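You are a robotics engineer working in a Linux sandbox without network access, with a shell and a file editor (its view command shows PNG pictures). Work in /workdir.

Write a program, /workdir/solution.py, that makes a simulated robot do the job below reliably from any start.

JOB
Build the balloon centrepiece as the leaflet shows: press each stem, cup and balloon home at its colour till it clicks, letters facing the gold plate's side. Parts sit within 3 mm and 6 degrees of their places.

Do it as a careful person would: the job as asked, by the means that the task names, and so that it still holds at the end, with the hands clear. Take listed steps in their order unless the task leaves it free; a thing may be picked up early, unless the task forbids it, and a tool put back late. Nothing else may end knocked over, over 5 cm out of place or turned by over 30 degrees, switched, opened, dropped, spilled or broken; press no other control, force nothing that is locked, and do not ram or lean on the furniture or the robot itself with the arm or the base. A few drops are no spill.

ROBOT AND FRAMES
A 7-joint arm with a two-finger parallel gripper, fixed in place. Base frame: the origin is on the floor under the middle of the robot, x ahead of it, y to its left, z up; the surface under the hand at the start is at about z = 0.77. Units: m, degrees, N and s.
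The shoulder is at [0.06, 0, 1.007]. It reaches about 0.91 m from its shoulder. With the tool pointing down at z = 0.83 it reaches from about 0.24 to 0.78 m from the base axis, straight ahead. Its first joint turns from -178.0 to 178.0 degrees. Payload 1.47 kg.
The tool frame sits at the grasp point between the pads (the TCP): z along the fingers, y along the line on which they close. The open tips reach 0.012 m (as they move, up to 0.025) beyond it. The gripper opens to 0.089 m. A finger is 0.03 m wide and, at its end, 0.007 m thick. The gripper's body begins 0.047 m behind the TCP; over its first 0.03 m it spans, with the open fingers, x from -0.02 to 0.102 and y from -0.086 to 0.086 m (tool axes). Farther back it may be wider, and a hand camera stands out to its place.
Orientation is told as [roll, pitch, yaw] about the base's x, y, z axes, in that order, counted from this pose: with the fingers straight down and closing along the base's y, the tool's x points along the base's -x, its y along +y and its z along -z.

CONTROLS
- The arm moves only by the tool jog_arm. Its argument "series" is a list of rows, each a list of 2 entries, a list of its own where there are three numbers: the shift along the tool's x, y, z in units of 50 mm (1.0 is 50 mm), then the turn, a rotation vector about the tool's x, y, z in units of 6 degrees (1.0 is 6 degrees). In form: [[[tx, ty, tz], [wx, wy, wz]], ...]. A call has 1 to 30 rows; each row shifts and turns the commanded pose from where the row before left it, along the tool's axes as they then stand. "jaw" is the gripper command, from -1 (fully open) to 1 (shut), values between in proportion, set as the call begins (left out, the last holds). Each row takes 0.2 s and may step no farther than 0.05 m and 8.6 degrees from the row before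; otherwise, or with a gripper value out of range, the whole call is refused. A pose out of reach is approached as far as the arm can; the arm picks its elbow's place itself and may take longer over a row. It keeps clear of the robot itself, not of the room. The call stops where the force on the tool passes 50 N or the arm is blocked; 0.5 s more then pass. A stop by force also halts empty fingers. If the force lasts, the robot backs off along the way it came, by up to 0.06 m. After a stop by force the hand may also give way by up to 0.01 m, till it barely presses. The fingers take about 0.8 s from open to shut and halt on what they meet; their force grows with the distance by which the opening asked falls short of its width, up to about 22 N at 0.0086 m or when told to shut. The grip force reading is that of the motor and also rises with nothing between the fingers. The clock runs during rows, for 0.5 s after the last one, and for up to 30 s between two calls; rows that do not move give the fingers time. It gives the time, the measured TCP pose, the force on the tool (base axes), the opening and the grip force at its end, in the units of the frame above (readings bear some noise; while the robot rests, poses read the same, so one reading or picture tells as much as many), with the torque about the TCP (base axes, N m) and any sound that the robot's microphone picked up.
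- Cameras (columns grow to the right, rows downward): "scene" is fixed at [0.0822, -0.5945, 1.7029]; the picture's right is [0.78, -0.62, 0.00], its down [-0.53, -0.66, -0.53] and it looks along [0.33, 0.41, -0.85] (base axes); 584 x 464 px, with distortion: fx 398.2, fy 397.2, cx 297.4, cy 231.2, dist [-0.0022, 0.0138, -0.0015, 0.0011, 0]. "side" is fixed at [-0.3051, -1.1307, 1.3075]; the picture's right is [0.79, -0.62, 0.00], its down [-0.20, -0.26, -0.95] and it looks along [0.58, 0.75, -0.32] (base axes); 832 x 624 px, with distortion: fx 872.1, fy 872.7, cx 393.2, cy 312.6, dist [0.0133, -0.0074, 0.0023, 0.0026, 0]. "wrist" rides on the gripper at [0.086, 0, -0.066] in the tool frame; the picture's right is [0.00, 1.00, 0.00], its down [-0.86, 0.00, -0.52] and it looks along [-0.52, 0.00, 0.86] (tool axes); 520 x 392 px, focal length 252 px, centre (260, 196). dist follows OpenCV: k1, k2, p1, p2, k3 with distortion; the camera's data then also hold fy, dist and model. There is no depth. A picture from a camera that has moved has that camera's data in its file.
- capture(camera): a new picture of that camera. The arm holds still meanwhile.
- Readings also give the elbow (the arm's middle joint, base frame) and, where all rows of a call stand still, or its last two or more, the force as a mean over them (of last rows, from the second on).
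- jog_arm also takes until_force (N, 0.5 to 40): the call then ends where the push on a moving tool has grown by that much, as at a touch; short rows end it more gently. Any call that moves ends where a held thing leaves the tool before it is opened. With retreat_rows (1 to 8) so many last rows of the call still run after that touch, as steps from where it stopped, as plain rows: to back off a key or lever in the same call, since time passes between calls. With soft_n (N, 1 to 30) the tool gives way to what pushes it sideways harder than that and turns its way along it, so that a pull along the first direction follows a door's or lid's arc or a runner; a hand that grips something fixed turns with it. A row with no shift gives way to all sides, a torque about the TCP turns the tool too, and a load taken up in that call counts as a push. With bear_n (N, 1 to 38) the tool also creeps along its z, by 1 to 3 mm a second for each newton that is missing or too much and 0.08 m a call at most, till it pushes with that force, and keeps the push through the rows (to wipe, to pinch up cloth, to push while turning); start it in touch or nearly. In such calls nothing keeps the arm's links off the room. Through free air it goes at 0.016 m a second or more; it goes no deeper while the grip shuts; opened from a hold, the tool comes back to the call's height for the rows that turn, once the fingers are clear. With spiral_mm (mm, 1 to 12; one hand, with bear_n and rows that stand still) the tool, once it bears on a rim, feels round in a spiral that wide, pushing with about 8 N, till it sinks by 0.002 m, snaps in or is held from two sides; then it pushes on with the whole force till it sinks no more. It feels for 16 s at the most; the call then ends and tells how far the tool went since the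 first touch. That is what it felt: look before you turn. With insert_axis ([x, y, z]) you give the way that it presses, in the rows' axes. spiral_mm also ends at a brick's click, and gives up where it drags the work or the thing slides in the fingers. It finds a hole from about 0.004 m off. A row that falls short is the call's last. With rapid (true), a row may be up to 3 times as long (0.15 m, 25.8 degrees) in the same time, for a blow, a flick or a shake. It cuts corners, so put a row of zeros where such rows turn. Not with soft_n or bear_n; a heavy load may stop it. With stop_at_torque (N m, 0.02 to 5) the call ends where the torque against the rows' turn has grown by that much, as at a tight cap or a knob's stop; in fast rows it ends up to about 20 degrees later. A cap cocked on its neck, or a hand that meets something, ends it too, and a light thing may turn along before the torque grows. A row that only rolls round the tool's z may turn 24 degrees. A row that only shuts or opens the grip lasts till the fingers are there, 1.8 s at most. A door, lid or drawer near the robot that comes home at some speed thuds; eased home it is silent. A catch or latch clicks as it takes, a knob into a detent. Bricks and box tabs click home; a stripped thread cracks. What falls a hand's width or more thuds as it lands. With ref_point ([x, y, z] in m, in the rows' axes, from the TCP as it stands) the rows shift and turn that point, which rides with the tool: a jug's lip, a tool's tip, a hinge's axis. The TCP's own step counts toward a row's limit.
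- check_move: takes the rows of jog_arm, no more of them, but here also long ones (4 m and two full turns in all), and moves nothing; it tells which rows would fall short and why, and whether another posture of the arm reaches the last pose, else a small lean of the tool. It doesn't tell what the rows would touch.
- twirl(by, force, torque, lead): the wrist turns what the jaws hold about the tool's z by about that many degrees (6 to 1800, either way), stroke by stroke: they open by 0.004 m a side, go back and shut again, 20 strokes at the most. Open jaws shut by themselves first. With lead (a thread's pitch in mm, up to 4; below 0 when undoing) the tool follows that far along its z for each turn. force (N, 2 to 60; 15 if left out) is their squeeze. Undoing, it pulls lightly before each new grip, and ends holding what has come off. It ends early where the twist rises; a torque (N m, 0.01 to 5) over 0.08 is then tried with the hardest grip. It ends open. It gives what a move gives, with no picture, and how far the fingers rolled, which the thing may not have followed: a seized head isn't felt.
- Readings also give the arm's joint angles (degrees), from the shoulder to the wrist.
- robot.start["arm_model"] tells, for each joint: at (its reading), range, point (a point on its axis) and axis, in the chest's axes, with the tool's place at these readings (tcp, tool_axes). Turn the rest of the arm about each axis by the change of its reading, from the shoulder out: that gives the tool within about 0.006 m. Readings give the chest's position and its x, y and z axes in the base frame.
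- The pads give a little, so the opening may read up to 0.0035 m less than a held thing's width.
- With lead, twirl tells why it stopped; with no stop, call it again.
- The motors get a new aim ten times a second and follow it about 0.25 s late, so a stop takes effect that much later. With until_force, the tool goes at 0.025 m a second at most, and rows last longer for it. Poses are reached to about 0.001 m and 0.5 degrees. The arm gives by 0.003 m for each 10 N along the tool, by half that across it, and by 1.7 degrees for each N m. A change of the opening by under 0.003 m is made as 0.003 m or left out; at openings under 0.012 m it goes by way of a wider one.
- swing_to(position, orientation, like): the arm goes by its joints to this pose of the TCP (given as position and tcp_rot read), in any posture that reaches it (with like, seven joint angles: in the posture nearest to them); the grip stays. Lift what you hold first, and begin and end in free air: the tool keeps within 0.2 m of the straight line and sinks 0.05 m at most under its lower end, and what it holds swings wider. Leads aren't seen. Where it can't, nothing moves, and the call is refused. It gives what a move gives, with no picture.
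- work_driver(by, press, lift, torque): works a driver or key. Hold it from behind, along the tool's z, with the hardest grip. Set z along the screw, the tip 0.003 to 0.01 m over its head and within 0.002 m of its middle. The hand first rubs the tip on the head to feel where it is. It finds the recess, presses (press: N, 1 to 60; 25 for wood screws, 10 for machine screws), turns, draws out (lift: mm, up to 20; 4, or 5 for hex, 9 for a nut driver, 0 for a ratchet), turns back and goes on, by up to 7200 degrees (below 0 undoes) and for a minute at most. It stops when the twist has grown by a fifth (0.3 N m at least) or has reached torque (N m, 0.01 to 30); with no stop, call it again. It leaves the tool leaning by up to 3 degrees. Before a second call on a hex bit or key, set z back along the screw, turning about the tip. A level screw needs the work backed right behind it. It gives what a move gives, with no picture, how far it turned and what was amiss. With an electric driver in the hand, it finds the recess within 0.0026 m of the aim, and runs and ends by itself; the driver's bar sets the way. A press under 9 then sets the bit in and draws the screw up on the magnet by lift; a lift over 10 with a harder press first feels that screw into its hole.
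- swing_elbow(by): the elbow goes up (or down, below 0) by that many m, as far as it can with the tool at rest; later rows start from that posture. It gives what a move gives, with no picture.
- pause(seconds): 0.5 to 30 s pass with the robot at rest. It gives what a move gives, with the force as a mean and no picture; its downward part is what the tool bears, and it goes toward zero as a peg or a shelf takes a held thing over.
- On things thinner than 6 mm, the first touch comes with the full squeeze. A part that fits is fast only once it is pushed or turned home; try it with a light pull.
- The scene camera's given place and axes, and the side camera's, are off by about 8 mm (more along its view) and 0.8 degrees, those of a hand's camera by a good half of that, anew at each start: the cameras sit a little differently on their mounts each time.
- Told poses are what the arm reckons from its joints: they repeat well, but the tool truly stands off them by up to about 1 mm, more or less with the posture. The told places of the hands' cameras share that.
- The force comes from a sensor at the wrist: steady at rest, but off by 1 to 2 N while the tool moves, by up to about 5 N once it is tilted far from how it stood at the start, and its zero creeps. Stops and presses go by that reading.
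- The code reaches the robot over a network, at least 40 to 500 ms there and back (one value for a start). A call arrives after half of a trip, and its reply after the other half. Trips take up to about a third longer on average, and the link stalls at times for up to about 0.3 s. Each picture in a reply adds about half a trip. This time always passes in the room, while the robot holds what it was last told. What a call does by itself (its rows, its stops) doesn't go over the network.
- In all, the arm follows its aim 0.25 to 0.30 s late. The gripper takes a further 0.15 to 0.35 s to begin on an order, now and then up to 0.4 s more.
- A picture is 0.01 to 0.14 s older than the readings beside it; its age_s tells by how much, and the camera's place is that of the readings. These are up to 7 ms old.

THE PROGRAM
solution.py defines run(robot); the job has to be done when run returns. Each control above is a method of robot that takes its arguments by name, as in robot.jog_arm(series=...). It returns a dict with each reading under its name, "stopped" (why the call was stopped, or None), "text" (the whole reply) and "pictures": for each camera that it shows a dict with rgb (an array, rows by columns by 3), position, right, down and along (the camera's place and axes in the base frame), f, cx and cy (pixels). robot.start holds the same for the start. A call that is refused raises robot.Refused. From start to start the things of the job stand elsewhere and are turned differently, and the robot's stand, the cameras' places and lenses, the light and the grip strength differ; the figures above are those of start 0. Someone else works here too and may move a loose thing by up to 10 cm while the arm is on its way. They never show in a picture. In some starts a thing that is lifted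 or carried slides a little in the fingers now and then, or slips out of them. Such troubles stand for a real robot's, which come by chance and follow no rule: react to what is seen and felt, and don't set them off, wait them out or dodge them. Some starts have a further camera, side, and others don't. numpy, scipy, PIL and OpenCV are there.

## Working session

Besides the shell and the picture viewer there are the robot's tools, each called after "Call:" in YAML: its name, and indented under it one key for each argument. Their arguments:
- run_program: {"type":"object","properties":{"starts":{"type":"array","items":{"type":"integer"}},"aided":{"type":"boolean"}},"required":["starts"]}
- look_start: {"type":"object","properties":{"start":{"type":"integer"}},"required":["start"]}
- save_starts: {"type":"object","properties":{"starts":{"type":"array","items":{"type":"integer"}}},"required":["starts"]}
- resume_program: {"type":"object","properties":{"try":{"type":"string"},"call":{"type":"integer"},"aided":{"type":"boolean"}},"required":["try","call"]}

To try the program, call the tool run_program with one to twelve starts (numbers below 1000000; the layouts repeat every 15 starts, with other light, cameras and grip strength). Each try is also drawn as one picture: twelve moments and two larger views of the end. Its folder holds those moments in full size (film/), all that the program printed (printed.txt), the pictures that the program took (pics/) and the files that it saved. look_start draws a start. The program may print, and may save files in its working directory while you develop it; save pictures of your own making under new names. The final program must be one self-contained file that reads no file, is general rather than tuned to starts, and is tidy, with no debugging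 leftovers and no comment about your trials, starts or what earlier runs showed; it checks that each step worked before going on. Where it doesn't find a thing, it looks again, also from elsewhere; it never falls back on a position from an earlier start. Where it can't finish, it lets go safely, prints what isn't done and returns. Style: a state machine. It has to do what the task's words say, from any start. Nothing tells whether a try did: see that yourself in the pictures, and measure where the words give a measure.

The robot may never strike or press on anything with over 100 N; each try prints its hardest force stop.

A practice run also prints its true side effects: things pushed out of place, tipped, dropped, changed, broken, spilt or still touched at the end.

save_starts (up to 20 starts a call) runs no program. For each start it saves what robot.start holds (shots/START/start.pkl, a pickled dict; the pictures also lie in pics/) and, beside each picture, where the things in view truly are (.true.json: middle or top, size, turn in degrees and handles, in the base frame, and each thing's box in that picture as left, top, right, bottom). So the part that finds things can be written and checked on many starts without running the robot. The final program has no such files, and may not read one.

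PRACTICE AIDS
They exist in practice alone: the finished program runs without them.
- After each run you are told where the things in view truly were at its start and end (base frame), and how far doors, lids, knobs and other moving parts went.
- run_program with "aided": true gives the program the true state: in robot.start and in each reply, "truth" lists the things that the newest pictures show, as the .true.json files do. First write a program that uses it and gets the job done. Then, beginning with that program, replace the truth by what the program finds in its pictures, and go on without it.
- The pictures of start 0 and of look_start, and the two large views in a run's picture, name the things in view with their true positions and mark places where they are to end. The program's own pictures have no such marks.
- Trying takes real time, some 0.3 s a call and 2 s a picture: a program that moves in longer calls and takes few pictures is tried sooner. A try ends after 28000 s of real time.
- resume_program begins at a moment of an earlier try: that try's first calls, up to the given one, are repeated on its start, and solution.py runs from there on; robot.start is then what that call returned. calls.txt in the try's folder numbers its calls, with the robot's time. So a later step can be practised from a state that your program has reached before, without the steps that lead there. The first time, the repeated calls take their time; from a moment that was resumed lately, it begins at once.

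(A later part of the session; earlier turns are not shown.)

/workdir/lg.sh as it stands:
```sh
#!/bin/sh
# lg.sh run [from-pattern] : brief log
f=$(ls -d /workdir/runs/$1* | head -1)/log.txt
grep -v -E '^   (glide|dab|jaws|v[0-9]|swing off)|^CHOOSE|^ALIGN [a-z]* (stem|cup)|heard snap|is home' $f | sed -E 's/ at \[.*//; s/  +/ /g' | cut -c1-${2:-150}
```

Call:
run_program:
  starts: [0,2,3,5,6,7,8,9,10,11,12,13]
  aided: true

```text
start 0: the program ran to its end; ended at 1429 s after 645 calls; force stops 0; side effects: none; picture: runs/018_start0/film.png
truly, at the start (base frame, m): balloon weight middle [0.504, -0.076, 0.787], turned -86.0 degrees; pink balloon stem middle [0.407, 0.281, 0.785], turned 34.0 degrees; orange balloon stem middle [0.457, 0.17, 0.831], turned -90.0 degrees; teal balloon stem middle [0.457, 0.33, 0.853], turned -90.0 degrees; purple balloon stem middle [0.457, 0.25, 0.831], turned -90.0 degrees; blue balloon stem middle [0.513, 0.21, 0.777], turned 161.0 degrees; pink balloon cup middle [0.367, 0.21, 0.796], turned -90.0 degrees; orange balloon cup middle [0.305, 0.357, 0.78], turned 154.0 degrees; teal balloon cup middle [0.374, 0.139, 0.786], turned -104.0 degrees; purple balloon cup middle [0.367, 0.29, 0.796], turned -90.0 degrees; blue balloon cup middle [0.367, 0.25, 0.796], turned -90.0 degrees; pink foil balloon middle [0.548, -0.457, 0.793], turned 130.0 degrees; orange foil balloon middle [0.366, -0.512, 0.79], turned -8.0 degrees; teal foil balloon middle [0.641, -0.453, 0.788], turned 23.0 degrees; purple foil balloon middle [0.341, -0.267, 0.788], turned -147.0 degrees; blue foil balloon middle [0.41, -0.394, 0.832], turned -87.0 degrees
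truly, at the end (base frame, m): balloon weight middle [0.504, -0.076, 0.787], turned -86.0 degrees; pink balloon stem middle [0.494, 0.079, 0.817], turned 95.0 degrees; orange balloon stem middle [0.499, 0.002, 0.839], turned 26.0 degrees; teal balloon stem middle [0.504, -0.076, 0.862], turned -138.0 degrees; purple balloon stem middle [0.509, -0.154, 0.839], turned -137.0 degrees; blue balloon stem middle [0.515, -0.232, 0.817], turned -11.0 degrees; pink balloon cup middle [0.494, 0.079, 0.85], turned -109.0 degrees; orange balloon cup middle [0.499, 0.002, 0.895], turned -21.0 degrees; teal balloon cup middle [0.504, -0.076, 0.94], turned 95.0 degrees; purple balloon cup middle [0.509, -0.154, 0.895], turned -134.0 degrees; blue balloon cup middle [0.515, -0.232, 0.85], turned -108.0 degrees; pink foil balloon middle [0.494, 0.079, 0.902], turned 93.0 degrees; orange foil balloon middle [0.499, 0.002, 0.947], turned 94.0 degrees; teal foil balloon middle [0.504, -0.076, 0.992], turned 93.0 degrees; purple foil balloon middle [0.509, -0.154, 0.947], turned -86.0 degrees; blue foil balloon middle [0.515, -0.232, 0.902], turned -87.0 degrees
press: the orange stem has not clicked
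The centrepiece is built.

start 2: the program ran to its end; ended at 1115 s after 541 calls; force stops 0; side effects: none; picture: runs/018_start2/film.png
truly, at the start (base frame, m): balloon weight middle [0.658, 0.016, 0.787], turned -76.0 degrees; pink balloon stem middle [0.622, 0.404, 0.785], turned 168.0 degrees; orange balloon stem middle [0.657, 0.27, 0.831], turned -90.0 degrees; teal balloon stem middle [0.657, 0.43, 0.853], turned -90.0 degrees; purple balloon stem middle [0.657, 0.35, 0.831], turned -90.0 degrees; blue balloon stem middle [0.605, 0.275, 0.785], turned -141.0 degrees; pink balloon cup middle [0.532, 0.308, 0.788], turned 157.0 degrees; orange balloon cup middle [0.549, 0.447, 0.786], turned -16.0 degrees; teal balloon cup middle [0.565, 0.216, 0.78], turned -90.0 degrees; purple balloon cup middle [0.522, 0.388, 0.785], turned -152.0 degrees; blue balloon cup middle [0.567, 0.35, 0.796], turned -90.0 degrees; pink foil balloon middle [0.689, -0.243, 0.832], turned -89.0 degrees; orange foil balloon middle [0.506, -0.348, 0.832], turned -89.0 degrees; teal foil balloon middle [0.824, -0.389, 0.788], turned 15.0 degrees; purple foil balloon middle [0.505, -0.248, 0.832], turned -89.0 degrees; blue foil balloon middle [0.655, -0.254, 0.821], turned -62.0 degrees
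truly, at the end (base frame, m): balloon weight middle [0.658, 0.016, 0.787], turned -76.0 degrees; pink balloon stem middle [0.619, 0.167, 0.817], turned 136.0 degrees; orange balloon stem middle [0.639, 0.092, 0.839], turned -105.0 degrees; teal balloon stem middle [0.658, 0.016, 0.862], turned -158.0 degrees; purple balloon stem middle [0.678, -0.06, 0.839], turned -129.0 degrees; blue balloon stem middle [0.697, -0.135, 0.817], turned -175.0 degrees; pink balloon cup middle [0.619, 0.167, 0.85], turned 128.0 degrees; orange balloon cup middle [0.639, 0.092, 0.895], turned 161.0 degrees; teal balloon cup middle [0.658, 0.016, 0.94], turned -52.0 degrees; purple balloon cup middle [0.678, -0.06, 0.895], turned 154.0 degrees; blue balloon cup middle [0.697, -0.135, 0.85], turned -146.0 degrees; pink foil balloon middle [0.619, 0.167, 0.902], turned -76.0 degrees; orange foil balloon middle [0.639, 0.092, 0.947], turned -76.0 degrees; teal foil balloon middle [0.658, 0.016, 0.992], turned 103.0 degrees; purple foil balloon middle [0.678, -0.06, 0.947], turned -77.0 degrees; blue foil balloon middle [0.697, -0.135, 0.902], turned 105.0 degrees
The centrepiece is built.

start 3: the program ran to its end; ended at 2330 s after 1237 calls; force stops 0; side effects: none; picture: runs/018_start3/film.png
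truly, at the start (base frame, m): balloon weight middle [0.494, -0.024, 0.787], turned -88.0 degrees; pink balloon stem middle [0.488, 0.382, 0.777], turned 32.0 degrees; orange balloon stem middle [0.491, 0.263, 0.831], turned -67.0 degrees; teal balloon stem middle [0.427, 0.41, 0.853], turned -67.0 degrees; purple balloon stem middle [0.459, 0.336, 0.831], turned -67.0 degrees; blue balloon stem middle [0.449, 0.249, 0.785], turned 147.0 degrees; pink balloon cup middle [0.392, 0.264, 0.796], turned -67.0 degrees; orange balloon cup middle [0.301, 0.387, 0.785], turned 178.0 degrees; teal balloon cup middle [0.408, 0.227, 0.796], turned -67.0 degrees; purple balloon cup middle [0.361, 0.337, 0.796], turned -67.0 degrees; blue balloon cup middle [0.376, 0.301, 0.796], turned -67.0 degrees; pink foil balloon middle [0.485, -0.273, 0.832], turned -88.0 degrees; orange foil balloon middle [0.342, -0.455, 0.788], turned -38.0 degrees; teal foil balloon middle [0.582, -0.362, 0.788], turned 5.0 degrees; purple foil balloon middle [0.354, -0.347, 0.8], turned 41.0 degrees; blue foil balloon middle [0.489, -0.436, 0.793], turned 158.0 degrees
truly, at the end (base frame, m): balloon weight middle [0.494, -0.024, 0.787], turned -88.0 degrees; pink balloon stem middle [0.488, 0.132, 0.817], turned 180.0 degrees; orange balloon stem middle [0.491, 0.054, 0.839], turned -112.0 degrees; teal balloon stem middle [0.494, -0.024, 0.862], turned -136.0 degrees; purple balloon stem middle [0.496, -0.102, 0.839], turned 17.0 degrees; blue balloon stem middle [0.499, -0.18, 0.817], turned 134.0 degrees; pink balloon cup middle [0.488, 0.132, 0.85], turned -89.0 degrees; orange balloon cup middle [0.491, 0.054, 0.895], turned -27.0 degrees; teal balloon cup middle [0.494, -0.024, 0.94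], turned -138.0 degrees; purple balloon cup middle [0.496, -0.102, 0.895], turned -134.0 degrees; blue balloon cup middle [0.499, -0.18, 0.85], turned -117.0 degrees; pink foil balloon middle [0.488, 0.132, 0.902], turned 92.0 degrees; orange foil balloon middle [0.491, 0.054, 0.947], turned 92.0 degrees; teal foil balloon middle [0.564, -0.002, 0.822], turned 155.0 degrees; purple foil balloon middle [0.496, -0.102, 0.947], turned -87.0 degrees; blue foil balloon middle [0.499, -0.18, 0.902], turned 91.0 degrees
press: the purple stem has not clicked
find: the teal cup is not to be found
find: the teal cup is not to be found
align: the blue balloon does not stand in its cup
align: the teal balloon does not stand in its cup
choose: the hand cannot get at the teal balloon
choose: the hand cannot get at the teal balloon
choose: the hand cannot get at the teal balloon
choose: the hand cannot get at the teal balloon
choose: the hand cannot get at the teal balloon
choose: the hand cannot get at the teal balloon
choose: the hand cannot get at the teal balloon
choose: the hand cannot get at the teal balloon
choose: the hand cannot get at the teal balloon
Not done: teal balloon

start 5: the program ran to its end; ended at 2576 s after 1267 calls; force stops 0; side effects: none; picture: runs/018_start5/film.png
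truly, at the start (base frame, m): balloon weight middle [0.656, 0.09, 0.787], turned -86.0 degrees; pink balloon stem middle [0.552, 0.452, 0.785], turned -2.0 degrees; orange balloon stem middle [0.618, 0.36, 0.831], turned -74.0 degrees; teal balloon stem middle [0.574, 0.514, 0.853], turned -74.0 degrees; purple balloon stem middle [0.596, 0.437, 0.831], turned -74.0 degrees; blue balloon stem middle [0.556, 0.403, 0.785], turned -58.0 degrees; pink balloon cup middle [0.52, 0.374, 0.796], turned -74.0 degrees; orange balloon cup middle [0.487, 0.489, 0.796], turned -74.0 degrees; teal balloon cup middle [0.545, 0.288, 0.78], turned -80.0 degrees; purple balloon cup middle [0.498, 0.451, 0.796], turned -74.0 degrees; blue balloon cup middle [0.509, 0.412, 0.796], turned -74.0 degrees; pink foil balloon middle [0.724, -0.316, 0.788], turned -24.0 degrees; orange foil balloon middle [0.464, -0.357, 0.791], turned 58.0 degrees; teal foil balloon middle [0.591, -0.352, 0.792], turned 4.0 degrees; purple foil balloon middle [0.511, -0.16, 0.805], turned -134.0 degrees; blue foil balloon middle [0.557, -0.24, 0.832], turned -90.0 degrees
truly, at the end (base frame, m): balloon weight middle [0.656, 0.09, 0.787], turned -86.0 degrees; pink balloon stem middle [0.644, 0.246, 0.817], turned 168.0 degrees; orange balloon stem middle [0.65, 0.168, 0.839], turned -88.0 degrees; teal balloon stem middle [0.656, 0.09, 0.862], turned -131.0 degrees; purple balloon stem middle [0.662, 0.012, 0.839], turned -83.0 degrees; blue balloon stem middle [0.668, -0.065, 0.817], turned 142.0 degrees; pink balloon cup middle [0.644, 0.246, 0.85], turned -92.0 degrees; orange balloon cup middle [0.65, 0.168, 0.895], turned -114.0 degrees; teal balloon cup middle [0.656, 0.09, 0.94], turned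 12.0 degrees; purple balloon cup middle [0.662, 0.012, 0.895], turned -126.0 degrees; blue balloon cup middle [0.668, -0.065, 0.85], turned -153.0 degrees; pink foil balloon middle [0.644, 0.246, 0.902], turned -86.0 degrees; orange foil balloon middle [0.464, -0.357, 0.791], turned 58.0 degrees; teal foil balloon middle [0.591, -0.352, 0.792], turned 4.0 degrees; purple foil balloon middle [0.511, -0.16, 0.805], turned -134.0 degrees; blue foil balloon middle [0.668, -0.065, 0.902], turned -86.0 degrees
find: the orange stem is not to be found
find: the orange stem is not to be found
find: the orange balloon is not to be found
find: the orange balloon is not to be found
find: the orange balloon is not to be found
Not done: orange balloon, teal balloon, purple balloon

start 6: the program ran to its end; ended at 1292 s after 604 calls; force stops 0; side effects: none; picture: runs/018_start6/film.png
truly, at the start (base frame, m): balloon weight middle [0.638, -0.09, 0.787], turned -82.0 degrees; pink balloon stem middle [0.607, 0.29, 0.808], turned -90.0 degrees; orange balloon stem middle [0.607, 0.17, 0.831], turned -90.0 degrees; teal balloon stem middle [0.607, 0.33, 0.853], turned -90.0 degrees; purple balloon stem middle [0.607, 0.25, 0.831], turned -90.0 degrees; blue balloon stem middle [0.607, 0.21, 0.808], turned -90.0 degrees; pink balloon cup middle [0.568, 0.201, 0.788], turned 4.0 degrees; orange balloon cup middle [0.569, 0.38, 0.78], turned 90.0 degrees; teal balloon cup middle [0.489, 0.094, 0.78], turned 73.0 degrees; purple balloon cup middle [0.517, 0.29, 0.796], turned -90.0 degrees; blue balloon cup middle [0.517, 0.25, 0.796], turned -90.0 degrees; pink foil balloon middle [0.647, -0.34, 0.832], turned -90.0 degrees; orange foil balloon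 middle [0.494, -0.503, 0.791], turned -5.0 degrees; teal foil balloon middle [0.663, -0.515, 0.788], turned -137.0 degrees; purple foil balloon middle [0.467, -0.34, 0.832], turned -90.0 degrees; blue foil balloon middle [0.622, -0.408, 0.811], turned 103.0 degrees
truly, at the end (base frame, m): balloon weight middle [0.638, -0.09, 0.787], turned -82.0 degrees; pink balloon stem middle [0.615, 0.065, 0.817], turned -114.0 degrees; orange balloon stem middle [0.626, -0.013, 0.839], turned -111.0 degrees; teal balloon stem middle [0.638, -0.09, 0.862], turned -134.0 degrees; purple balloon stem middle [0.649, -0.167, 0.839], turned -124.0 degrees; blue balloon stem middle [0.66, -0.244, 0.817], turned -132.0 degrees; pink balloon cup middle [0.615, 0.065, 0.85], turned 106.0 degrees; orange balloon cup middle [0.626, -0.013, 0.895], turned -16.0 degrees; teal balloon cup middle [0.638, -0.09, 0.94], turned -27.0 degrees; purple balloon cup middle [0.649, -0.167, 0.895], turned -145.0 degrees; blue balloon cup middle [0.66, -0.244, 0.85], turned -133.0 degrees; pink foil balloon middle [0.615, 0.065, 0.902], turned -82.0 degrees; orange foil balloon middle [0.626, -0.013, 0.947], turned 98.0 degrees; teal foil balloon middle [0.638, -0.09, 0.992], turned -83.0 degrees; purple foil balloon middle [0.649, -0.167, 0.947], turned 97.0 degrees; blue foil balloon middle [0.66, -0.244, 0.902], turned -82.0 degrees
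The centrepiece is built.

start 7: the program ran to its end; ended at 1299 s after 631 calls; force stops 0; side effects: none; picture: runs/018_start7/film.png
truly, at the start (base frame, m): balloon weight middle [0.595, -0.021, 0.787], turned -83.0 degrees; pink balloon stem middle [0.629, 0.374, 0.777], turned 165.0 degrees; orange balloon stem middle [0.587, 0.255, 0.831], turned -76.0 degrees; teal balloon stem middle [0.548, 0.411, 0.853], turned -76.0 degrees; purple balloon stem middle [0.568, 0.333, 0.831], turned -76.0 degrees; blue balloon stem middle [0.531, 0.278, 0.785], turned -2.0 degrees; pink balloon cup middle [0.49, 0.273, 0.796], turned -76.0 degrees; orange balloon cup middle [0.435, 0.394, 0.789], turned 6.0 degrees; teal balloon cup middle [0.518, 0.194, 0.78], turned -63.0 degrees; purple balloon cup middle [0.471, 0.35, 0.796], turned -76.0 degrees; blue balloon cup middle [0.48, 0.311, 0.796], turned -76.0 degrees; pink foil balloon middle [0.684, -0.313, 0.788], turned 29.0 degrees; orange foil balloon middle [0.424, -0.411, 0.832], turned -85.0 degrees; teal foil balloon middle [0.603, -0.396, 0.832], turned -85.0 degrees; purple foil balloon middle [0.416, -0.311, 0.832], turned -85.0 degrees; blue foil balloon middle [0.509, -0.353, 0.832], turned -85.0 degrees
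truly, at the end (base frame, m): balloon weight middle [0.595, -0.021, 0.787], turned -83.0 degrees; pink balloon stem middle [0.576, 0.134, 0.817], turned -125.0 degrees; orange balloon stem middle [0.585, 0.056, 0.839], turned 50.0 degrees; teal balloon stem middle [0.595, -0.021, 0.862], turned -118.0 degrees; purple balloon stem middle [0.605, -0.098, 0.839], turned -124.0 degrees; blue balloon stem middle [0.614, -0.176, 0.817], turned -178.0 degrees; pink balloon cup middle [0.576, 0.134, 0.85], turned -85.0 degrees; orange balloon cup middle [0.585, 0.056, 0.895], turned 159.0 degrees; teal balloon cup middle [0.595, -0.021, 0.94], turned 179.0 degrees; purple balloon cup middle [0.605, -0.098, 0.895], turned -122.0 degrees; blue balloon cup middle [0.614, -0.176, 0.85], turned -137.0 degrees; pink foil balloon middle [0.576, 0.134, 0.902], turned 97.0 degrees; orange foil balloon middle [0.585, 0.056, 0.947], turned -83.0 degrees; teal foil balloon middle [0.595, -0.021, 0.992], turned -84.0 degrees; purple foil balloon middle [0.605, -0.098, 0.947], turned -84.0 degrees; blue foil balloon middle [0.614, -0.176, 0.902], turned 98.0 degrees
press: the orange stem has not clicked
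seat: the hand ended 3 mm short (None)
The centrepiece is built.

start 8: the program ran to its end; ended at 1751 s after 869 calls; force stops 0; side effects: none; picture: runs/018_start8/film.png
truly, at the start (base frame, m): balloon weight middle [0.432, -0.019, 0.787], turned -94.0 degrees; pink balloon stem middle [0.416, 0.349, 0.785], turned 144.0 degrees; orange balloon stem middle [0.45, 0.228, 0.831], turned -89.0 degrees; teal balloon stem middle [0.448, 0.388, 0.853], turned -89.0 degrees; purple balloon stem middle [0.449, 0.308, 0.831], turned -89.0 degrees; blue balloon stem middle [0.412, 0.285, 0.785], turned 179.0 degrees; pink balloon cup middle [0.359, 0.267, 0.796], turned -89.0 degrees; orange balloon cup middle [0.366, 0.419, 0.784], turned 92.0 degrees; teal balloon cup middle [0.343, 0.192, 0.786], turned -56.0 degrees; purple balloon cup middle [0.358, 0.347, 0.796], turned -89.0 degrees; blue balloon cup middle [0.359, 0.307, 0.796], turned -89.0 degrees; pink foil balloon middle [0.73, -0.323, 0.788], turned -52.0 degrees; orange foil balloon middle [0.278, -0.436, 0.79], turned -115.0 degrees; teal foil balloon middle [0.751, -0.445, 0.788], turned -19.0 degrees; purple foil balloon middle [0.283, -0.166, 0.788], turned 167.0 degrees; blue foil balloon middle [0.46, -0.305, 0.807], turned 4.0 degrees
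truly, at the end (base frame, m): balloon weight middle [0.431, -0.019, 0.787], turned -94.0 degrees; pink balloon stem middle [0.442, 0.137, 0.817], turned -37.0 degrees; orange balloon stem middle [0.437, 0.059, 0.839], turned -107.0 degrees; teal balloon stem middle [0.431, -0.019, 0.862], turned -136.0 degrees; purple balloon stem middle [0.426, -0.097, 0.839], turned -142.0 degrees; blue balloon stem middle [0.42, -0.174, 0.817], turned -98.0 degrees; pink balloon cup middle [0.442, 0.137, 0.85], turned -112.0 degrees; orange balloon cup middle [0.437, 0.059, 0.895], turned 70.0 degrees; teal balloon cup middle [0.431, -0.019, 0.94], turned 34.0 degrees; purple balloon cup middle [0.426, -0.097, 0.895], turned -159.0 degrees; blue balloon cup middle [0.42, -0.174, 0.85], turned -170.0 degrees; pink foil balloon middle [0.442, 0.137, 0.902], turned -95.0 degrees; orange foil balloon middle [0.437, 0.059, 0.947], turned -93.0 degrees; teal foil balloon middle [0.431, -0.019, 0.992], turned -94.0 degrees; purple foil balloon middle [0.426, -0.097, 0.947], turned -93.0 degrees; blue foil balloon middle [0.42, -0.174, 0.902], turned -95.0 degrees
find: the orange balloon is not to be found
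The centrepiece is built.

start 9: the program ran to its end; ended at 1357 s after 639 calls; force stops 0; side effects: none; picture: runs/018_start9/film.png
truly, at the start (base frame, m): balloon weight middle [0.6, -0.021, 0.787], turned -93.0 degrees; pink balloon stem middle [0.613, 0.345, 0.808], turned -85.0 degrees; orange balloon stem middle [0.625, 0.226, 0.831], turned -85.0 degrees; teal balloon stem middle [0.61, 0.385, 0.853], turned -85.0 degrees; purple balloon stem middle [0.617, 0.305, 0.831], turned -85.0 degrees; blue balloon stem middle [0.588, 0.23, 0.785], turned 4.0 degrees; pink balloon cup middle [0.531, 0.257, 0.796], turned -85.0 degrees; orange balloon cup middle [0.52, 0.377, 0.796], turned -85.0 degrees; teal balloon cup middle [0.535, 0.217, 0.796], turned -85.0 degrees; purple balloon cup middle [0.524, 0.337, 0.796], turned -85.0 degrees; blue balloon cup middle [0.528, 0.297, 0.796], turned -85.0 degrees; pink foil balloon middle [0.761, -0.366, 0.788], turned 169.0 degrees; orange foil balloon middle [0.434, -0.418, 0.79], turned -106.0 degrees; teal foil balloon middle [0.661, -0.388, 0.832], turned -92.0 degrees; purple foil balloon middle [0.527, -0.327, 0.799], turned 138.0 degrees; blue foil balloon middle [0.573, -0.335, 0.832], turned -92.0 degrees
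truly, at the end (base frame, m): balloon weight middle [0.6, -0.021, 0.787], turned -93.0 degrees; pink balloon stem middle [0.608, 0.135, 0.817], turned -114.0 degrees; orange balloon stem middle [0.604, 0.057, 0.839], turned -94.0 degrees; teal balloon stem middle [0.6, -0.021, 0.862], turned -130.0 degrees; purple balloon stem middle [0.595, -0.099, 0.839], turned -124.0 degrees; blue balloon stem middle [0.591, -0.177, 0.817], turned -109.0 degrees; pink balloon cup middle [0.608, 0.135, 0.85], turned -108.0 degrees; orange balloon cup middle [0.604, 0.057, 0.895], turned -116.0 degrees; teal balloon cup middle [0.6, -0.021, 0.94], turned 162.0 degrees; purple balloon cup middle [0.595, -0.099, 0.895], turned -137.0 degrees; blue balloon cup middle [0.591, -0.177, 0.85], turned -134.0 degrees; pink foil balloon middle [0.608, 0.135, 0.902], turned -94.0 degrees; orange foil balloon middle [0.604, 0.057, 0.947], turned 87.0 degrees; teal foil balloon middle [0.6, -0.021, 0.992], turned -93.0 degrees; purple foil balloon middle [0.595, -0.099, 0.947], turned 85.0 degrees; blue foil balloon middle [0.591, -0.177, 0.902], turned 87.0 degrees
The centrepiece is built.

start 10: the program ran to its end; ended at 1459 s after 710 calls; force stops 0; side effects: none; picture: runs/018_start10/film.png
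truly, at the start (base frame, m): balloon weight middle [0.507, -0.111, 0.787], turned -103.0 degrees; pink balloon stem middle [0.511, 0.246, 0.808], turned -86.0 degrees; orange balloon stem middle [0.519, 0.126, 0.831], turned -86.0 degrees; teal balloon stem middle [0.508, 0.286, 0.853], turned -86.0 degrees; purple balloon stem middle [0.513, 0.206, 0.831], turned -86.0 degrees; blue balloon stem middle [0.516, 0.166, 0.808], turned -86.0 degrees; pink balloon cup middle [0.477, 0.152, 0.788], turned -90.0 degrees; orange balloon cup middle [0.43, 0.306, 0.786], turned 32.0 degrees; teal balloon cup middle [0.381, 0.094, 0.786], turned -164.0 degrees; purple balloon cup middle [0.421, 0.24, 0.796], turned -86.0 degrees; blue balloon cup middle [0.424, 0.2, 0.796], turned -86.0 degrees; pink foil balloon middle [0.547, -0.378, 0.832], turned -84.0 degrees; orange foil balloon middle [0.43, -0.551, 0.793], turned 29.0 degrees; teal foil balloon middle [0.557, -0.477, 0.832], turned -84.0 degrees; purple foil balloon middle [0.435, -0.401, 0.812], turned 107.0 degrees; blue foil balloon middle [0.468, -0.441, 0.832], turned -103.0 degrees
truly, at the end (base frame, m): balloon weight middle [0.507, -0.11, 0.787], turned -103.0 degrees; pink balloon stem middle [0.541, 0.042, 0.817], turned -106.0 degrees; orange balloon stem middle [0.524, -0.034, 0.839], turned -106.0 degrees; teal balloon stem middle [0.507, -0.11, 0.862], turned -130.0 degrees; purple balloon stem middle [0.489, -0.186, 0.839], turned -142.0 degrees; blue balloon stem middle [0.472, -0.262, 0.817], turned -132.0 degrees; pink balloon cup middle [0.541, 0.042, 0.85], turned 99.0 degrees; orange balloon cup middle [0.524, -0.034, 0.895], turned 169.0 degrees; teal balloon cup middle [0.507, -0.11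, 0.94], turned 6.0 degrees; purple balloon cup middle [0.489, -0.186, 0.895], turned -149.0 degrees; blue balloon cup middle [0.472, -0.262, 0.85], turned -137.0 degrees; pink foil balloon middle [0.541, 0.042, 0.902], turned -103.0 degrees; orange foil balloon middle [0.524, -0.034, 0.947], turned 75.0 degrees; teal foil balloon middle [0.507, -0.11, 0.992], turned -104.0 degrees; purple foil balloon middle [0.489, -0.186, 0.947], turned 77.0 degrees; blue foil balloon middle [0.472, -0.262, 0.902], turned -102.0 degrees
The centrepiece is built.

start 11: the program ran to its end; ended at 1713 s after 751 calls; force stops 0; side effects: none; picture: runs/018_start11/film.png
truly, at the start (base frame, m): balloon weight middle [0.511, -0.119, 0.787], turned -100.0 degrees; pink balloon stem middle [0.505, 0.247, 0.808], turned -88.0 degrees; orange balloon stem middle [0.508, 0.127, 0.831], turned -88.0 degrees; teal balloon stem middle [0.504, 0.287, 0.853], turned -88.0 degrees; purple balloon stem middle [0.506, 0.207, 0.831], turned -88.0 degrees; blue balloon stem middle [0.467, 0.147, 0.785], turned 143.0 degrees; pink balloon cup middle [0.417, 0.164, 0.796], turned -88.0 degrees; orange balloon cup middle [0.366, 0.327, 0.78], turned 127.0 degrees; teal balloon cup middle [0.418, 0.124, 0.796], turned -88.0 degrees; purple balloon cup middle [0.415, 0.244, 0.796], turned -88.0 degrees; blue balloon cup middle [0.416, 0.204, 0.796], turned -88.0 degrees; pink foil balloon middle [0.55, -0.574, 0.794], turned -78.0 degrees; orange foil balloon middle [0.36, -0.489, 0.832], turned -92.0 degrees; teal foil balloon middle [0.485, -0.555, 0.792], turned 8.0 degrees; purple foil balloon middle [0.363, -0.389, 0.832], turned -92.0 degrees; blue foil balloon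 middle [0.452, -0.442, 0.832], turned -92.0 degrees
truly, at the end (base frame, m): balloon weight middle [0.511, -0.119, 0.787], turned -100.0 degrees; pink balloon stem middle [0.538, 0.035, 0.817], turned -115.0 degrees; orange balloon stem middle [0.524, -0.042, 0.839], turned -115.0 degrees; teal balloon stem middle [0.511, -0.119, 0.862], turned -132.0 degrees; purple balloon stem middle [0.497, -0.196, 0.839], turned -142.0 degrees; blue balloon stem middle [0.483, -0.272, 0.817], turned 147.0 degrees; pink balloon cup middle [0.538, 0.035, 0.85], turned -111.0 degrees; orange balloon cup middle [0.524, -0.042, 0.895], turned -15.0 degrees; teal balloon cup middle [0.511, -0.119, 0.94], turned -67.0 degrees; purple balloon cup middle [0.497, -0.196, 0.895], turned -153.0 degrees; blue balloon cup middle [0.483, -0.272, 0.85], turned -138.0 degrees; pink foil balloon middle [0.538, 0.035, 0.902], turned 79.0 degrees; orange foil balloon middle [0.524, -0.042, 0.947], turned -100.0 degrees; teal foil balloon middle [0.511, -0.119, 0.992], turned 79.0 degrees; purple foil balloon middle [0.497, -0.196, 0.947], turned -100.0 degrees; blue foil balloon middle [0.483, -0.272, 0.902], turned 79.0 degrees
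press: the orange stem has not clicked
pick: the teal cup is not between the pads as it should be
The centrepiece is built.

start 12: the program ran to its end; ended at 1332 s after 597 calls; force stops 0; side effects: none; picture: runs/018_start12/film.png
truly, at the start (base frame, m): balloon weight middle [0.49, 0.09, 0.787], turned -92.0 degrees; pink balloon stem middle [0.498, 0.446, 0.808], turned -89.0 degrees; orange balloon stem middle [0.5, 0.326, 0.831], turned -89.0 degrees; teal balloon stem middle [0.497, 0.486, 0.853], turned -89.0 degrees; purple balloon stem middle [0.498, 0.406, 0.831], turned -89.0 degrees; blue balloon stem middle [0.446, 0.314, 0.784], turned -162.0 degrees; pink balloon cup middle [0.409, 0.364, 0.796], turned -89.0 degrees; orange balloon cup middle [0.407, 0.484, 0.796], turned -89.0 degrees; teal balloon cup middle [0.374, 0.301, 0.788], turned -172.0 degrees; purple balloon cup middle [0.408, 0.444, 0.796], turned -89.0 degrees; blue balloon cup middle [0.408, 0.404, 0.796], turned -89.0 degrees; pink foil balloon middle [0.553, -0.165, 0.832], turned -90.0 degrees; orange foil balloon middle [0.401, -0.349, 0.788], turned -17.0 degrees; teal foil balloon middle [0.602, -0.288, 0.79], turned 111.0 degrees; purple foil balloon middle [0.416, -0.11, 0.795], turned -36.0 degrees; blue foil balloon middle [0.464, -0.215, 0.832], turned -90.0 degrees
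truly, at the end (base frame, m): balloon weight middle [0.49, 0.09, 0.787], turned -92.0 degrees; pink balloon stem middle [0.497, 0.246, 0.817], turned -122.0 degrees; orange balloon stem middle [0.493, 0.168, 0.839], turned -114.0 degrees; teal balloon stem middle [0.49, 0.09, 0.862], turned -128.0 degrees; purple balloon stem middle [0.487, 0.013, 0.839], turned -113.0 degrees; blue balloon stem middle [0.483, -0.065, 0.817], turned -166.0 degrees; pink balloon cup middle [0.497, 0.246, 0.85], turned -103.0 degrees; orange balloon cup middle [0.493, 0.168, 0.895], turned -117.0 degrees; teal balloon cup middle [0.49, 0.09, 0.94], turned -86.0 degrees; purple balloon cup middle [0.487, 0.013, 0.895], turned -142.0 degrees; blue balloon cup middle [0.483, -0.065, 0.85], turned -143.0 degrees; pink foil balloon middle [0.497, 0.246, 0.902], turned 88.0 degrees; orange foil balloon middle [0.493, 0.168, 0.947], turned 87.0 degrees; teal foil balloon middle [0.49, 0.09, 0.992], turned 87.0 degrees; purple foil balloon middle [0.487, 0.013, 0.947], turned -93.0 degrees; blue foil balloon middle [0.483, -0.065, 0.902], turned -92.0 degrees
The centrepiece is built.

start 13: the program ran to its end; ended at 1333 s after 731 calls; force stops 0; side effects: none; picture: runs/018_start13/film.png
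truly, at the start (base frame, m): balloon weight middle [0.688, -0.016, 0.787], turned -87.0 degrees; pink balloon stem middle [0.563, 0.342, 0.785], turned -65.0 degrees; orange balloon stem middle [0.632, 0.23, 0.831], turned -82.0 degrees; teal balloon stem middle [0.611, 0.388, 0.853], turned -82.0 degrees; purple balloon stem middle [0.621, 0.309, 0.831], turned -82.0 degrees; blue balloon stem middle [0.568, 0.209, 0.785], turned -60.0 degrees; pink balloon cup middle [0.538, 0.257, 0.796], turned -82.0 degrees; orange balloon cup middle [0.522, 0.376, 0.796], turned -82.0 degrees; teal balloon cup middle [0.524, 0.182, 0.784], turned -104.0 degrees; purple balloon cup middle [0.527, 0.337, 0.796], turned -82.0 degrees; blue balloon cup middle [0.532, 0.297, 0.796], turned -82.0 degrees; pink foil balloon middle [0.68, -0.292, 0.832], turned -86.0 degrees; orange foil balloon middle [0.507, -0.404, 0.832], turned -86.0 degrees; teal foil balloon middle [0.687, -0.391, 0.832], turned -86.0 degrees; purple foil balloon middle [0.538, -0.172, 0.788], turned -97.0 degrees; blue foil balloon middle [0.594, -0.348, 0.832], turned -86.0 degrees
truly, at the end (base frame, m): balloon weight middle [0.679, 0.002, 0.787], turned -89.0 degrees; pink balloon stem middle [0.676, 0.158, 0.817], turned -14.0 degrees; orange balloon stem middle [0.678, 0.08, 0.839], turned -96.0 degrees; teal balloon stem middle [0.679, 0.002, 0.862], turned -118.0 degrees; purple balloon stem middle [0.681, -0.076, 0.839], turned -115.0 degrees; blue balloon stem middle [0.682, -0.154, 0.817], turned 163.0 degrees; pink balloon cup middle [0.676, 0.158, 0.85], turned -95.0 degrees; orange balloon cup middle [0.678, 0.08, 0.895], turned -113.0 degrees; teal balloon cup middle [0.679, 0.002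, 0.94], turned 150.0 degrees; purple balloon cup middle [0.681, -0.076, 0.895], turned -77.0 degrees; blue balloon cup middle [0.682, -0.154, 0.85], turned -59.0 degrees; pink foil balloon middle [0.676, 0.158, 0.902], turned -90.0 degrees; orange foil balloon middle [0.678, 0.08, 0.947], turned 91.0 degrees; teal foil balloon middle [0.687, -0.391, 0.832], turned -86.0 degrees; purple foil balloon middle [0.753, -0.108, 0.815], turned 98.0 degrees; blue foil balloon middle [0.682, -0.154, 0.902], turned -89.0 degrees
align: the purple balloon does not stand in its cup
choose: the hand cannot get at the purple balloon
choose: the hand cannot get at the purple balloon
choose: the hand cannot get at the purple balloon
choose: the hand cannot get at the purple balloon
choose: the hand cannot get at the purple balloon
choose: the hand cannot get at the purple balloon
choose: the hand cannot get at the purple balloon
choose: the hand cannot get at the purple balloon
choose: the hand cannot get at the purple balloon
Not done: teal balloon, purple balloon
```

```bash
cd /workdir
cat devlog.py; ./lg.sh 018_start13 170 | tail -90
```

```text
# ---- development logging (never part of the final build)
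import pickle as _pk, time as _tm, traceback as _tb, builtins as _bi
_L = open('log.txt', 'w'); _S = {'n': 0, 'truth': {}, 'job': None, 't0': _tm.process_time(), 'call': 0}
np.set_printoptions(precision=1, suppress=True, linewidth=250)
def _log(*a): _L.write(' '.join(map(str, a)) + '\n'); _L.flush()
def print(*a):
    _log('##', *a)
    if 'is home' not in str(a[0]): _bi.print(*a)
_NM = {Kind.STEM: 'balloon stem', Kind.CUP: 'balloon cup', Kind.BALLOON: 'foil balloon'}; _OFF = {Kind.STEM: 0, Kind.CUP: .018, Kind.BALLOON: .012}
def _err(p, T=None):
    T = p.pose if T is None else T; t = _S['truth'].get(f'{COLOURS[p.colour]} {_NM[p.kind]}')
    if T is None: return 'lost'
    if t is None: return ''
    return f"err{(T[:3,3]-T[:3,2]*_OFF[p.kind]-t['centre'])*1e3} tilt {np.arccos(min(1,T[2,2]))/DEG:.1f}/{t['tilt']}"
def _wrap(cls, name, after):
    f = getattr(cls, name)
    def g(self, *a, **k):
        r = f(self, *a, **k); after(self, r, *a, **k); return r
    setattr(cls, name, g)
def _read(self, r, reply):
    _S['time'] = reply['time_s']; _S['call'] += 1
    if reply.get('heard'): _log('     heard', reply['heard'])
_wrap(Hand, 'read', _read)
def _gl(s, r, *t, **k):
    _log(f"   {'dab' if len(t) == 3 else 'glide'} c{_S['call']-1} miss{(s.pose[:3,3]-t[-1][:3,3])*1e3} F{s.force} w{s.width*1e3:.1f}", k.get('until_force', ''), (s.stopped or '')[:17], (t[-1][:2, 3] * 1e3) if len(t) == 3 else '')
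_wrap(Hand, 'glide', _gl)
_ins = Worker.insert
def _ins2(s, seat):
    c = _S['call']; r = _ins(s, seat); _log(f"  insert {s.part.name} {r} calls {_S['call']-c} at", (s.hand.pose @ inverse(s.grasp.tool) - seat)[:3, 3] * 1e3); return r
Worker.insert = _ins2
def _sw(s, r, T, q):
    if not r: _log('   swing REFUSED', np.degrees(s.joints), np.degrees(q))
    else:
        e = norm(np.diff(_S['job'].arm.body(np.array([s.joints, q]))[0], axis=0), axis=-1).max()
        if e > .02 or norm(s.pose[:3, 3] - T[:3, 3]) > .002: _log(f'   swing off {e*1e3:.0f}', np.degrees(q), np.degrees(s.joints - q), (s.pose[:3, 3] - T[:3, 3]) * 1e3)
_wrap(Hand, 'swing', _sw)
_wrap(Hand, 'jaws', lambda s, r, w: _log(f'   jaws {w*1e3:.1f} -> {s.width*1e3:.1f} F{s.force}'))
def _picture(self):
    o = self.robot.capture(camera='wrist'); _S['call'] += 1; _S['n'] += 1; j = _S['job']
    _S['truth'] = {**_S['truth'], **{t['name']: t for t in o.get('truth', [])}}
    o['pose'] = self.pose; o['width'] = j.bulk()[0]; o['mount'] = j.camera.mount; o['gains'] = j.camera.gains; o['room'] = dict(j.room.__dict__, solid=None, screens=None)
    o['parts'] = [(p.pose, p.covariance, p.mounted) for p in j.parts]; o['grasp'] = j.grasp and dict(j.grasp.__dict__); o['part'] = j.part and j.parts.index(j.part); o['joints'] = self.joints
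    _pk.dump(o, open(f"v{_S['n']:03d}.pkl", 'wb')); _log(f"   v{_S['n']:03d} c{_S['call']-1}")
    return o['pictures']['wrist']
Hand.picture = _picture
_fit = fit
def fit(*a, **k):
    r = _fit(*a, **k); _S['share'] = r[2]; _S.setdefault('shares', []).append(round(float(r[2]), 2)); return r
def _fw(s, r, *a):
    t = _S['truth'].get('balloon weight'); W = s.room.weight
    _log(f"  weight {r} share {_S['share']:.2f} at {W[:3,3]*1e3} yaw {np.arctan2(W[1,0],W[0,0])/DEG:.1f}", t and (t['centre'], t['yaw']))
_wrap(Worker, 'fit_weight', _fw)
_wrap(Worker, 'recheck', lambda s, r, p, v: (p is s.part or not r) and _log(f"  recheck {p.name} {r} {_S['share']:.2f}", _err(p)))
_wrap(Worker, 'measure_set', lambda s, r, p, v: _log(f"  set {p.name} {_S['share']:.2f} off{(inverse(s.room.weight@p.home)@p.pose)[:3,3]*1e3} yaw {yaw_of(p,s.room.weight)/DEG:.1f}", _err(p)))
_lih = Worker.look_in_hand
def _lih2(s, v):
    g = s.grasp; _S['shares'] = []; e = _err(s.part, s.hand.pose @ inverse(g.tool)); r = _lih(s, v); d = offset(inverse(g.tool) @ g.contact, inverse(s.grasp.tool) @ g.contact)
    _log(f"  inhand {_S['shares']} shift{d[:3]*1e3} turn{d[3:]/DEG} before {e} after", _err(s.part)); return r
Worker.look_in_hand = _lih2
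_fp = find_parts
def find_parts(parts, *a):
    r = _fp(parts, *a)
    for p in parts: _log('  found', p.name, '--' if p not in r else f'{r[p][2]:.2f} {r[p][0][:3,3]*1e3} {_err(p, r[p][0])}')
    return r
def _nm(s, m, *a):
    if m.part:
        g = m.grasp; ac = lambda x: np.arccos(np.clip(x, -1, 1)) / DEG
        _log(f"  move {m.part.name} direct={m.direct} c{m.cost:.1f} w{g.width*1e3:.0f} phi{ac(-g.tool[2,2]):.0f} psi{90-ac(g.tool[2,1]):.0f} pick{ac(-(m.rest@g.tool)[2,2]):.0f} cam{'+' if g.tool[2,0]>0 else '-'} parttilt{ac(m.rest[2,2]):.0f}")
_wrap(Planner, 'next_move', _nm)
def _state(name):
    f = getattr(Job, name)
    def g(self):
        _S['job'] = self; _log(f"{name.upper()} {self.part.name if self.part and name != 'choose' else ''} t{_S['time']:.0f} cpu{_tm.process_time()-_S['t0']:.0f}")
        try: r = f(self)
        except (Setback, self.hand.robot.Refused): raise
        except Exception: _log(_tb.format_exc()); raise
        if name == 'survey': _log('  mount', offset(np.eye(4), self.camera.mount) * [1e3, 1e3, 1e3, 57.3, 57.3, 57.3], 'table', round(self.room.table, 4), 'bounds', np.array([self.room.front, self.room.back, self.room.right, self.room.left]) * 1e3, len(self.room.tall_things))
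        return r
    setattr(Job, name, g)
for _s in State:
    if _s is not State.DONE: _state(_s.name.lower())
PRESS blue balloon t859 cpu49
 move pink balloon direct=True c1.1 w84 phi41 psi-30 pick59 cam- parttilt90
PICK pink balloon t877 cpu51
 recheck pink balloon True 0.88 err[-0.5 0.5 -0.6] tilt 89.5/90
SEAT pink balloon t898 cpu51
 swing REFUSED [ -10.8 6.9 3.4 112.7 -146. -31.6 51.5] [ 5.2 13.4 1.7 108.5 -99.3 6.9 -41.5]
 swing REFUSED [ -1.7 10.3 1.5 110.1 -124.3 -12.6 6.8] [ 5.2 13.4 1.7 108.5 -99.3 6.9 -41.5]
 weight True share 0.70
 inhand [0.9] shift[0.6 0.5 0.2] turn[ 0.1 -0.3 -0.1] before err[ 0.5 -0.2 0.5] tilt 0.2/0 after err[ 0.1 0. -0.1] tilt 0.5/0
 insert pink balloon True calls 3
ALIGN pink balloon t920 cpu51
 weight True share 0.70
 set pink balloon 0.70 off[-0. -0.3 2.2] yaw -0.7 err[ 0.2 -0.2 0.8] tilt 1.1/0
PRESS pink balloon t924 cpu51
 move orange balloon direct=True c0.1 w36 phi30 psi0 pick30 cam- parttilt1
PICK orange balloon t940 cpu53
 recheck orange balloon True 0.72 err[ 0. -1. -1.] tilt 0.1/0
SEAT orange balloon t962 cpu53
 weight True share 0.71
 inhand [0.12] shift[ 8. -0. 13.9] turn[ 0. -25. 0.] before err[-0.1 10.8 15.1] tilt 0.0/12 after err[-0.4 15.9 0.2] tilt 25.0/12
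 weight True share 0.77
 inhand [0.12] shift[0. 0. 0.] turn[ 0. 0. -0.] before err[-0.8 14.3 -9.2] tilt 0.1/13 after err[-0.8 14.3 -9.2] tilt 0.1/13
 insert orange balloon False calls 3
 weight True share 0.77
 inhand [0.18] shift[ 0. -0. 0.] turn[0. 0. 0.] before err[-0.5 13.8 -9.1] tilt 0.2/13 after err[-0.5 13.8 -9.1] tilt 0.2/13
 insert orange balloon False calls 3
PARK orange balloon t995 cpu54
 inhand [0.14] shift[0. 0. 0.] turn[0. 0. 0.] before err[-0.9 13.9 -9.2] tilt 0.3/13 after err[-0.9 13.9 -9.2] tilt 0.3/13
 swing REFUSED [ 0.3 -14.6 4.7 144.1 12.7 11.6 -18.1] [ 24.4 25.1 4.6 155. 52.5 -61.5 -91.4]
 swing REFUSED [ 0.3 -14.6 4.7 144.1 12.7 11.6 -18.1] [ 11.9 5.2 5.1 149.5 33.1 -24.8 -55.1]
 recheck orange balloon False 0.04 lost
 found orange balloon 0.83 [506.7 55. 787.9] err[-0.6 -0.2 -0.1] tilt 89.9/90
 move purple balloon direct=True c1.1 w84 phi77 psi30 pick14 cam+ parttilt89
PICK purple balloon t1034 cpu58
 recheck purple balloon True 0.94 err[-2.6 0.7 0.6] tilt 88.4/90
SEAT purple balloon t1053 cpu58
 swing REFUSED [ -6.8 8.7 -6.6 134.7 24.6 4.7 58.8] [ 7.6 5.4 -11.6 138.1 31.1 -19.1 -1.3]
 weight True share 0.82
 inhand [0.46] shift[ 3.9 -0. -1. ] turn[-0. 15. -0.] before err[-0.8 0. 0.6] tilt 0.1/1 after err[1.8 2.3 4.4] tilt 13.0/1
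 weight True share 0.73
 inhand [0.45] shift[0. 0. 0.] turn[ 0. -0. -0.] before err[3.3 2.2 3.8] tilt 0.2/15 after err[3.3 2.2 3.8] tilt 0.2/15
 insert purple balloon True calls 3
ALIGN purple balloon t1074 cpu58
 weight True share 0.78
 set purple balloon 0.20 off[-0.7 -0.4 0.1] yaw 0.1 err[-61.8 13.7 119.3] tilt 0.1/158
## align: the purple balloon does not stand in its cup
RECOVER purple balloon t1076 cpu58
 weight True share 0.80
 recheck purple balloon False 0.04 lost
 found purple balloon 0.66 [ 747.9 -111.1 813.7] err[-1.6 -0.3 -1.2] tilt 158.0/158
 move orange balloon direct=True c1.3 w84 phi90 psi30 pick1 cam- parttilt90
PICK orange balloon t1090 cpu60
 recheck orange balloon True 0.83 err[-0.7 -0.7 1. ] tilt 92.0/90
SEAT orange balloon t1108 cpu61
 swing REFUSED [ 2.5 1.1 4.3 139.4 -3.1 8.9 2.9] [ 6.6 -6.4 -0.6 146. -0.4 -19.9 -74.2]
 weight True share 0.71
 inhand [0.55] shift[-0.1 0.3 -0.2] turn[-0.1 -1.9 0.1] before err[-1.3 -0.6 -0.5] tilt 0.2/2 after err[-1.1 -0.5 -0.3] tilt 1.5/2
 insert orange balloon True calls 4
ALIGN orange balloon t1132 cpu61
 weight True share 0.84
 set orange balloon 0.76 off[-0.2 -0.3 0.5] yaw -0.6 err[-0.3 0.5 -0.8] tilt 2.1/0
PRESS orange balloon t1137 cpu61
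## choose: the hand cannot get at the purple balloon
RECOVER purple balloon t1156 cpu62
 recheck purple balloon True 0.72 err[-1.7 -0. -0.4] tilt 157.8/158
## choose: the hand cannot get at the purple balloon
RECOVER purple balloon t1177 cpu63
 recheck purple balloon True 0.68 err[-1.6 -0.3 -0.5] tilt 157.0/158
## choose: the hand cannot get at the purple balloon
RECOVER purple balloon t1198 cpu64
 recheck purple balloon True 0.68 err[-1.5 0. -0. ] tilt 157.5/158
## choose: the hand cannot get at the purple balloon
RECOVER purple balloon t1219 cpu65
 recheck purple balloon True 0.72 err[-1.6 0. -0.3] tilt 157.2/158
## choose: the hand cannot get at the purple balloon
RECOVER purple balloon t1242 cpu66
 recheck purple balloon True 0.69 err[-1.6 -0.2 -0.2] tilt 157.2/158
## choose: the hand cannot get at the purple balloon
RECOVER purple balloon t1264 cpu67
 recheck purple balloon True 0.69 err[-1.6 -0.1 -0.5] tilt 156.9/158
## choose: the hand cannot get at the purple balloon
RECOVER purple balloon t1287 cpu69
 recheck purple balloon True 0.68 err[-1.6 -0.1 -0.4] tilt 157.2/158
## choose: the hand cannot get at the purple balloon
RECOVER purple balloon t1309 cpu70
 recheck purple balloon False 0.43 err[-1.6 -0.1 10.6] tilt 157.2/146
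## choose: the hand cannot get at the purple balloon
RECOVER purple balloon t1329 cpu71
GIVE_UP purple balloon t1329 cpu71
## Not done: teal balloon, purple balloon
```

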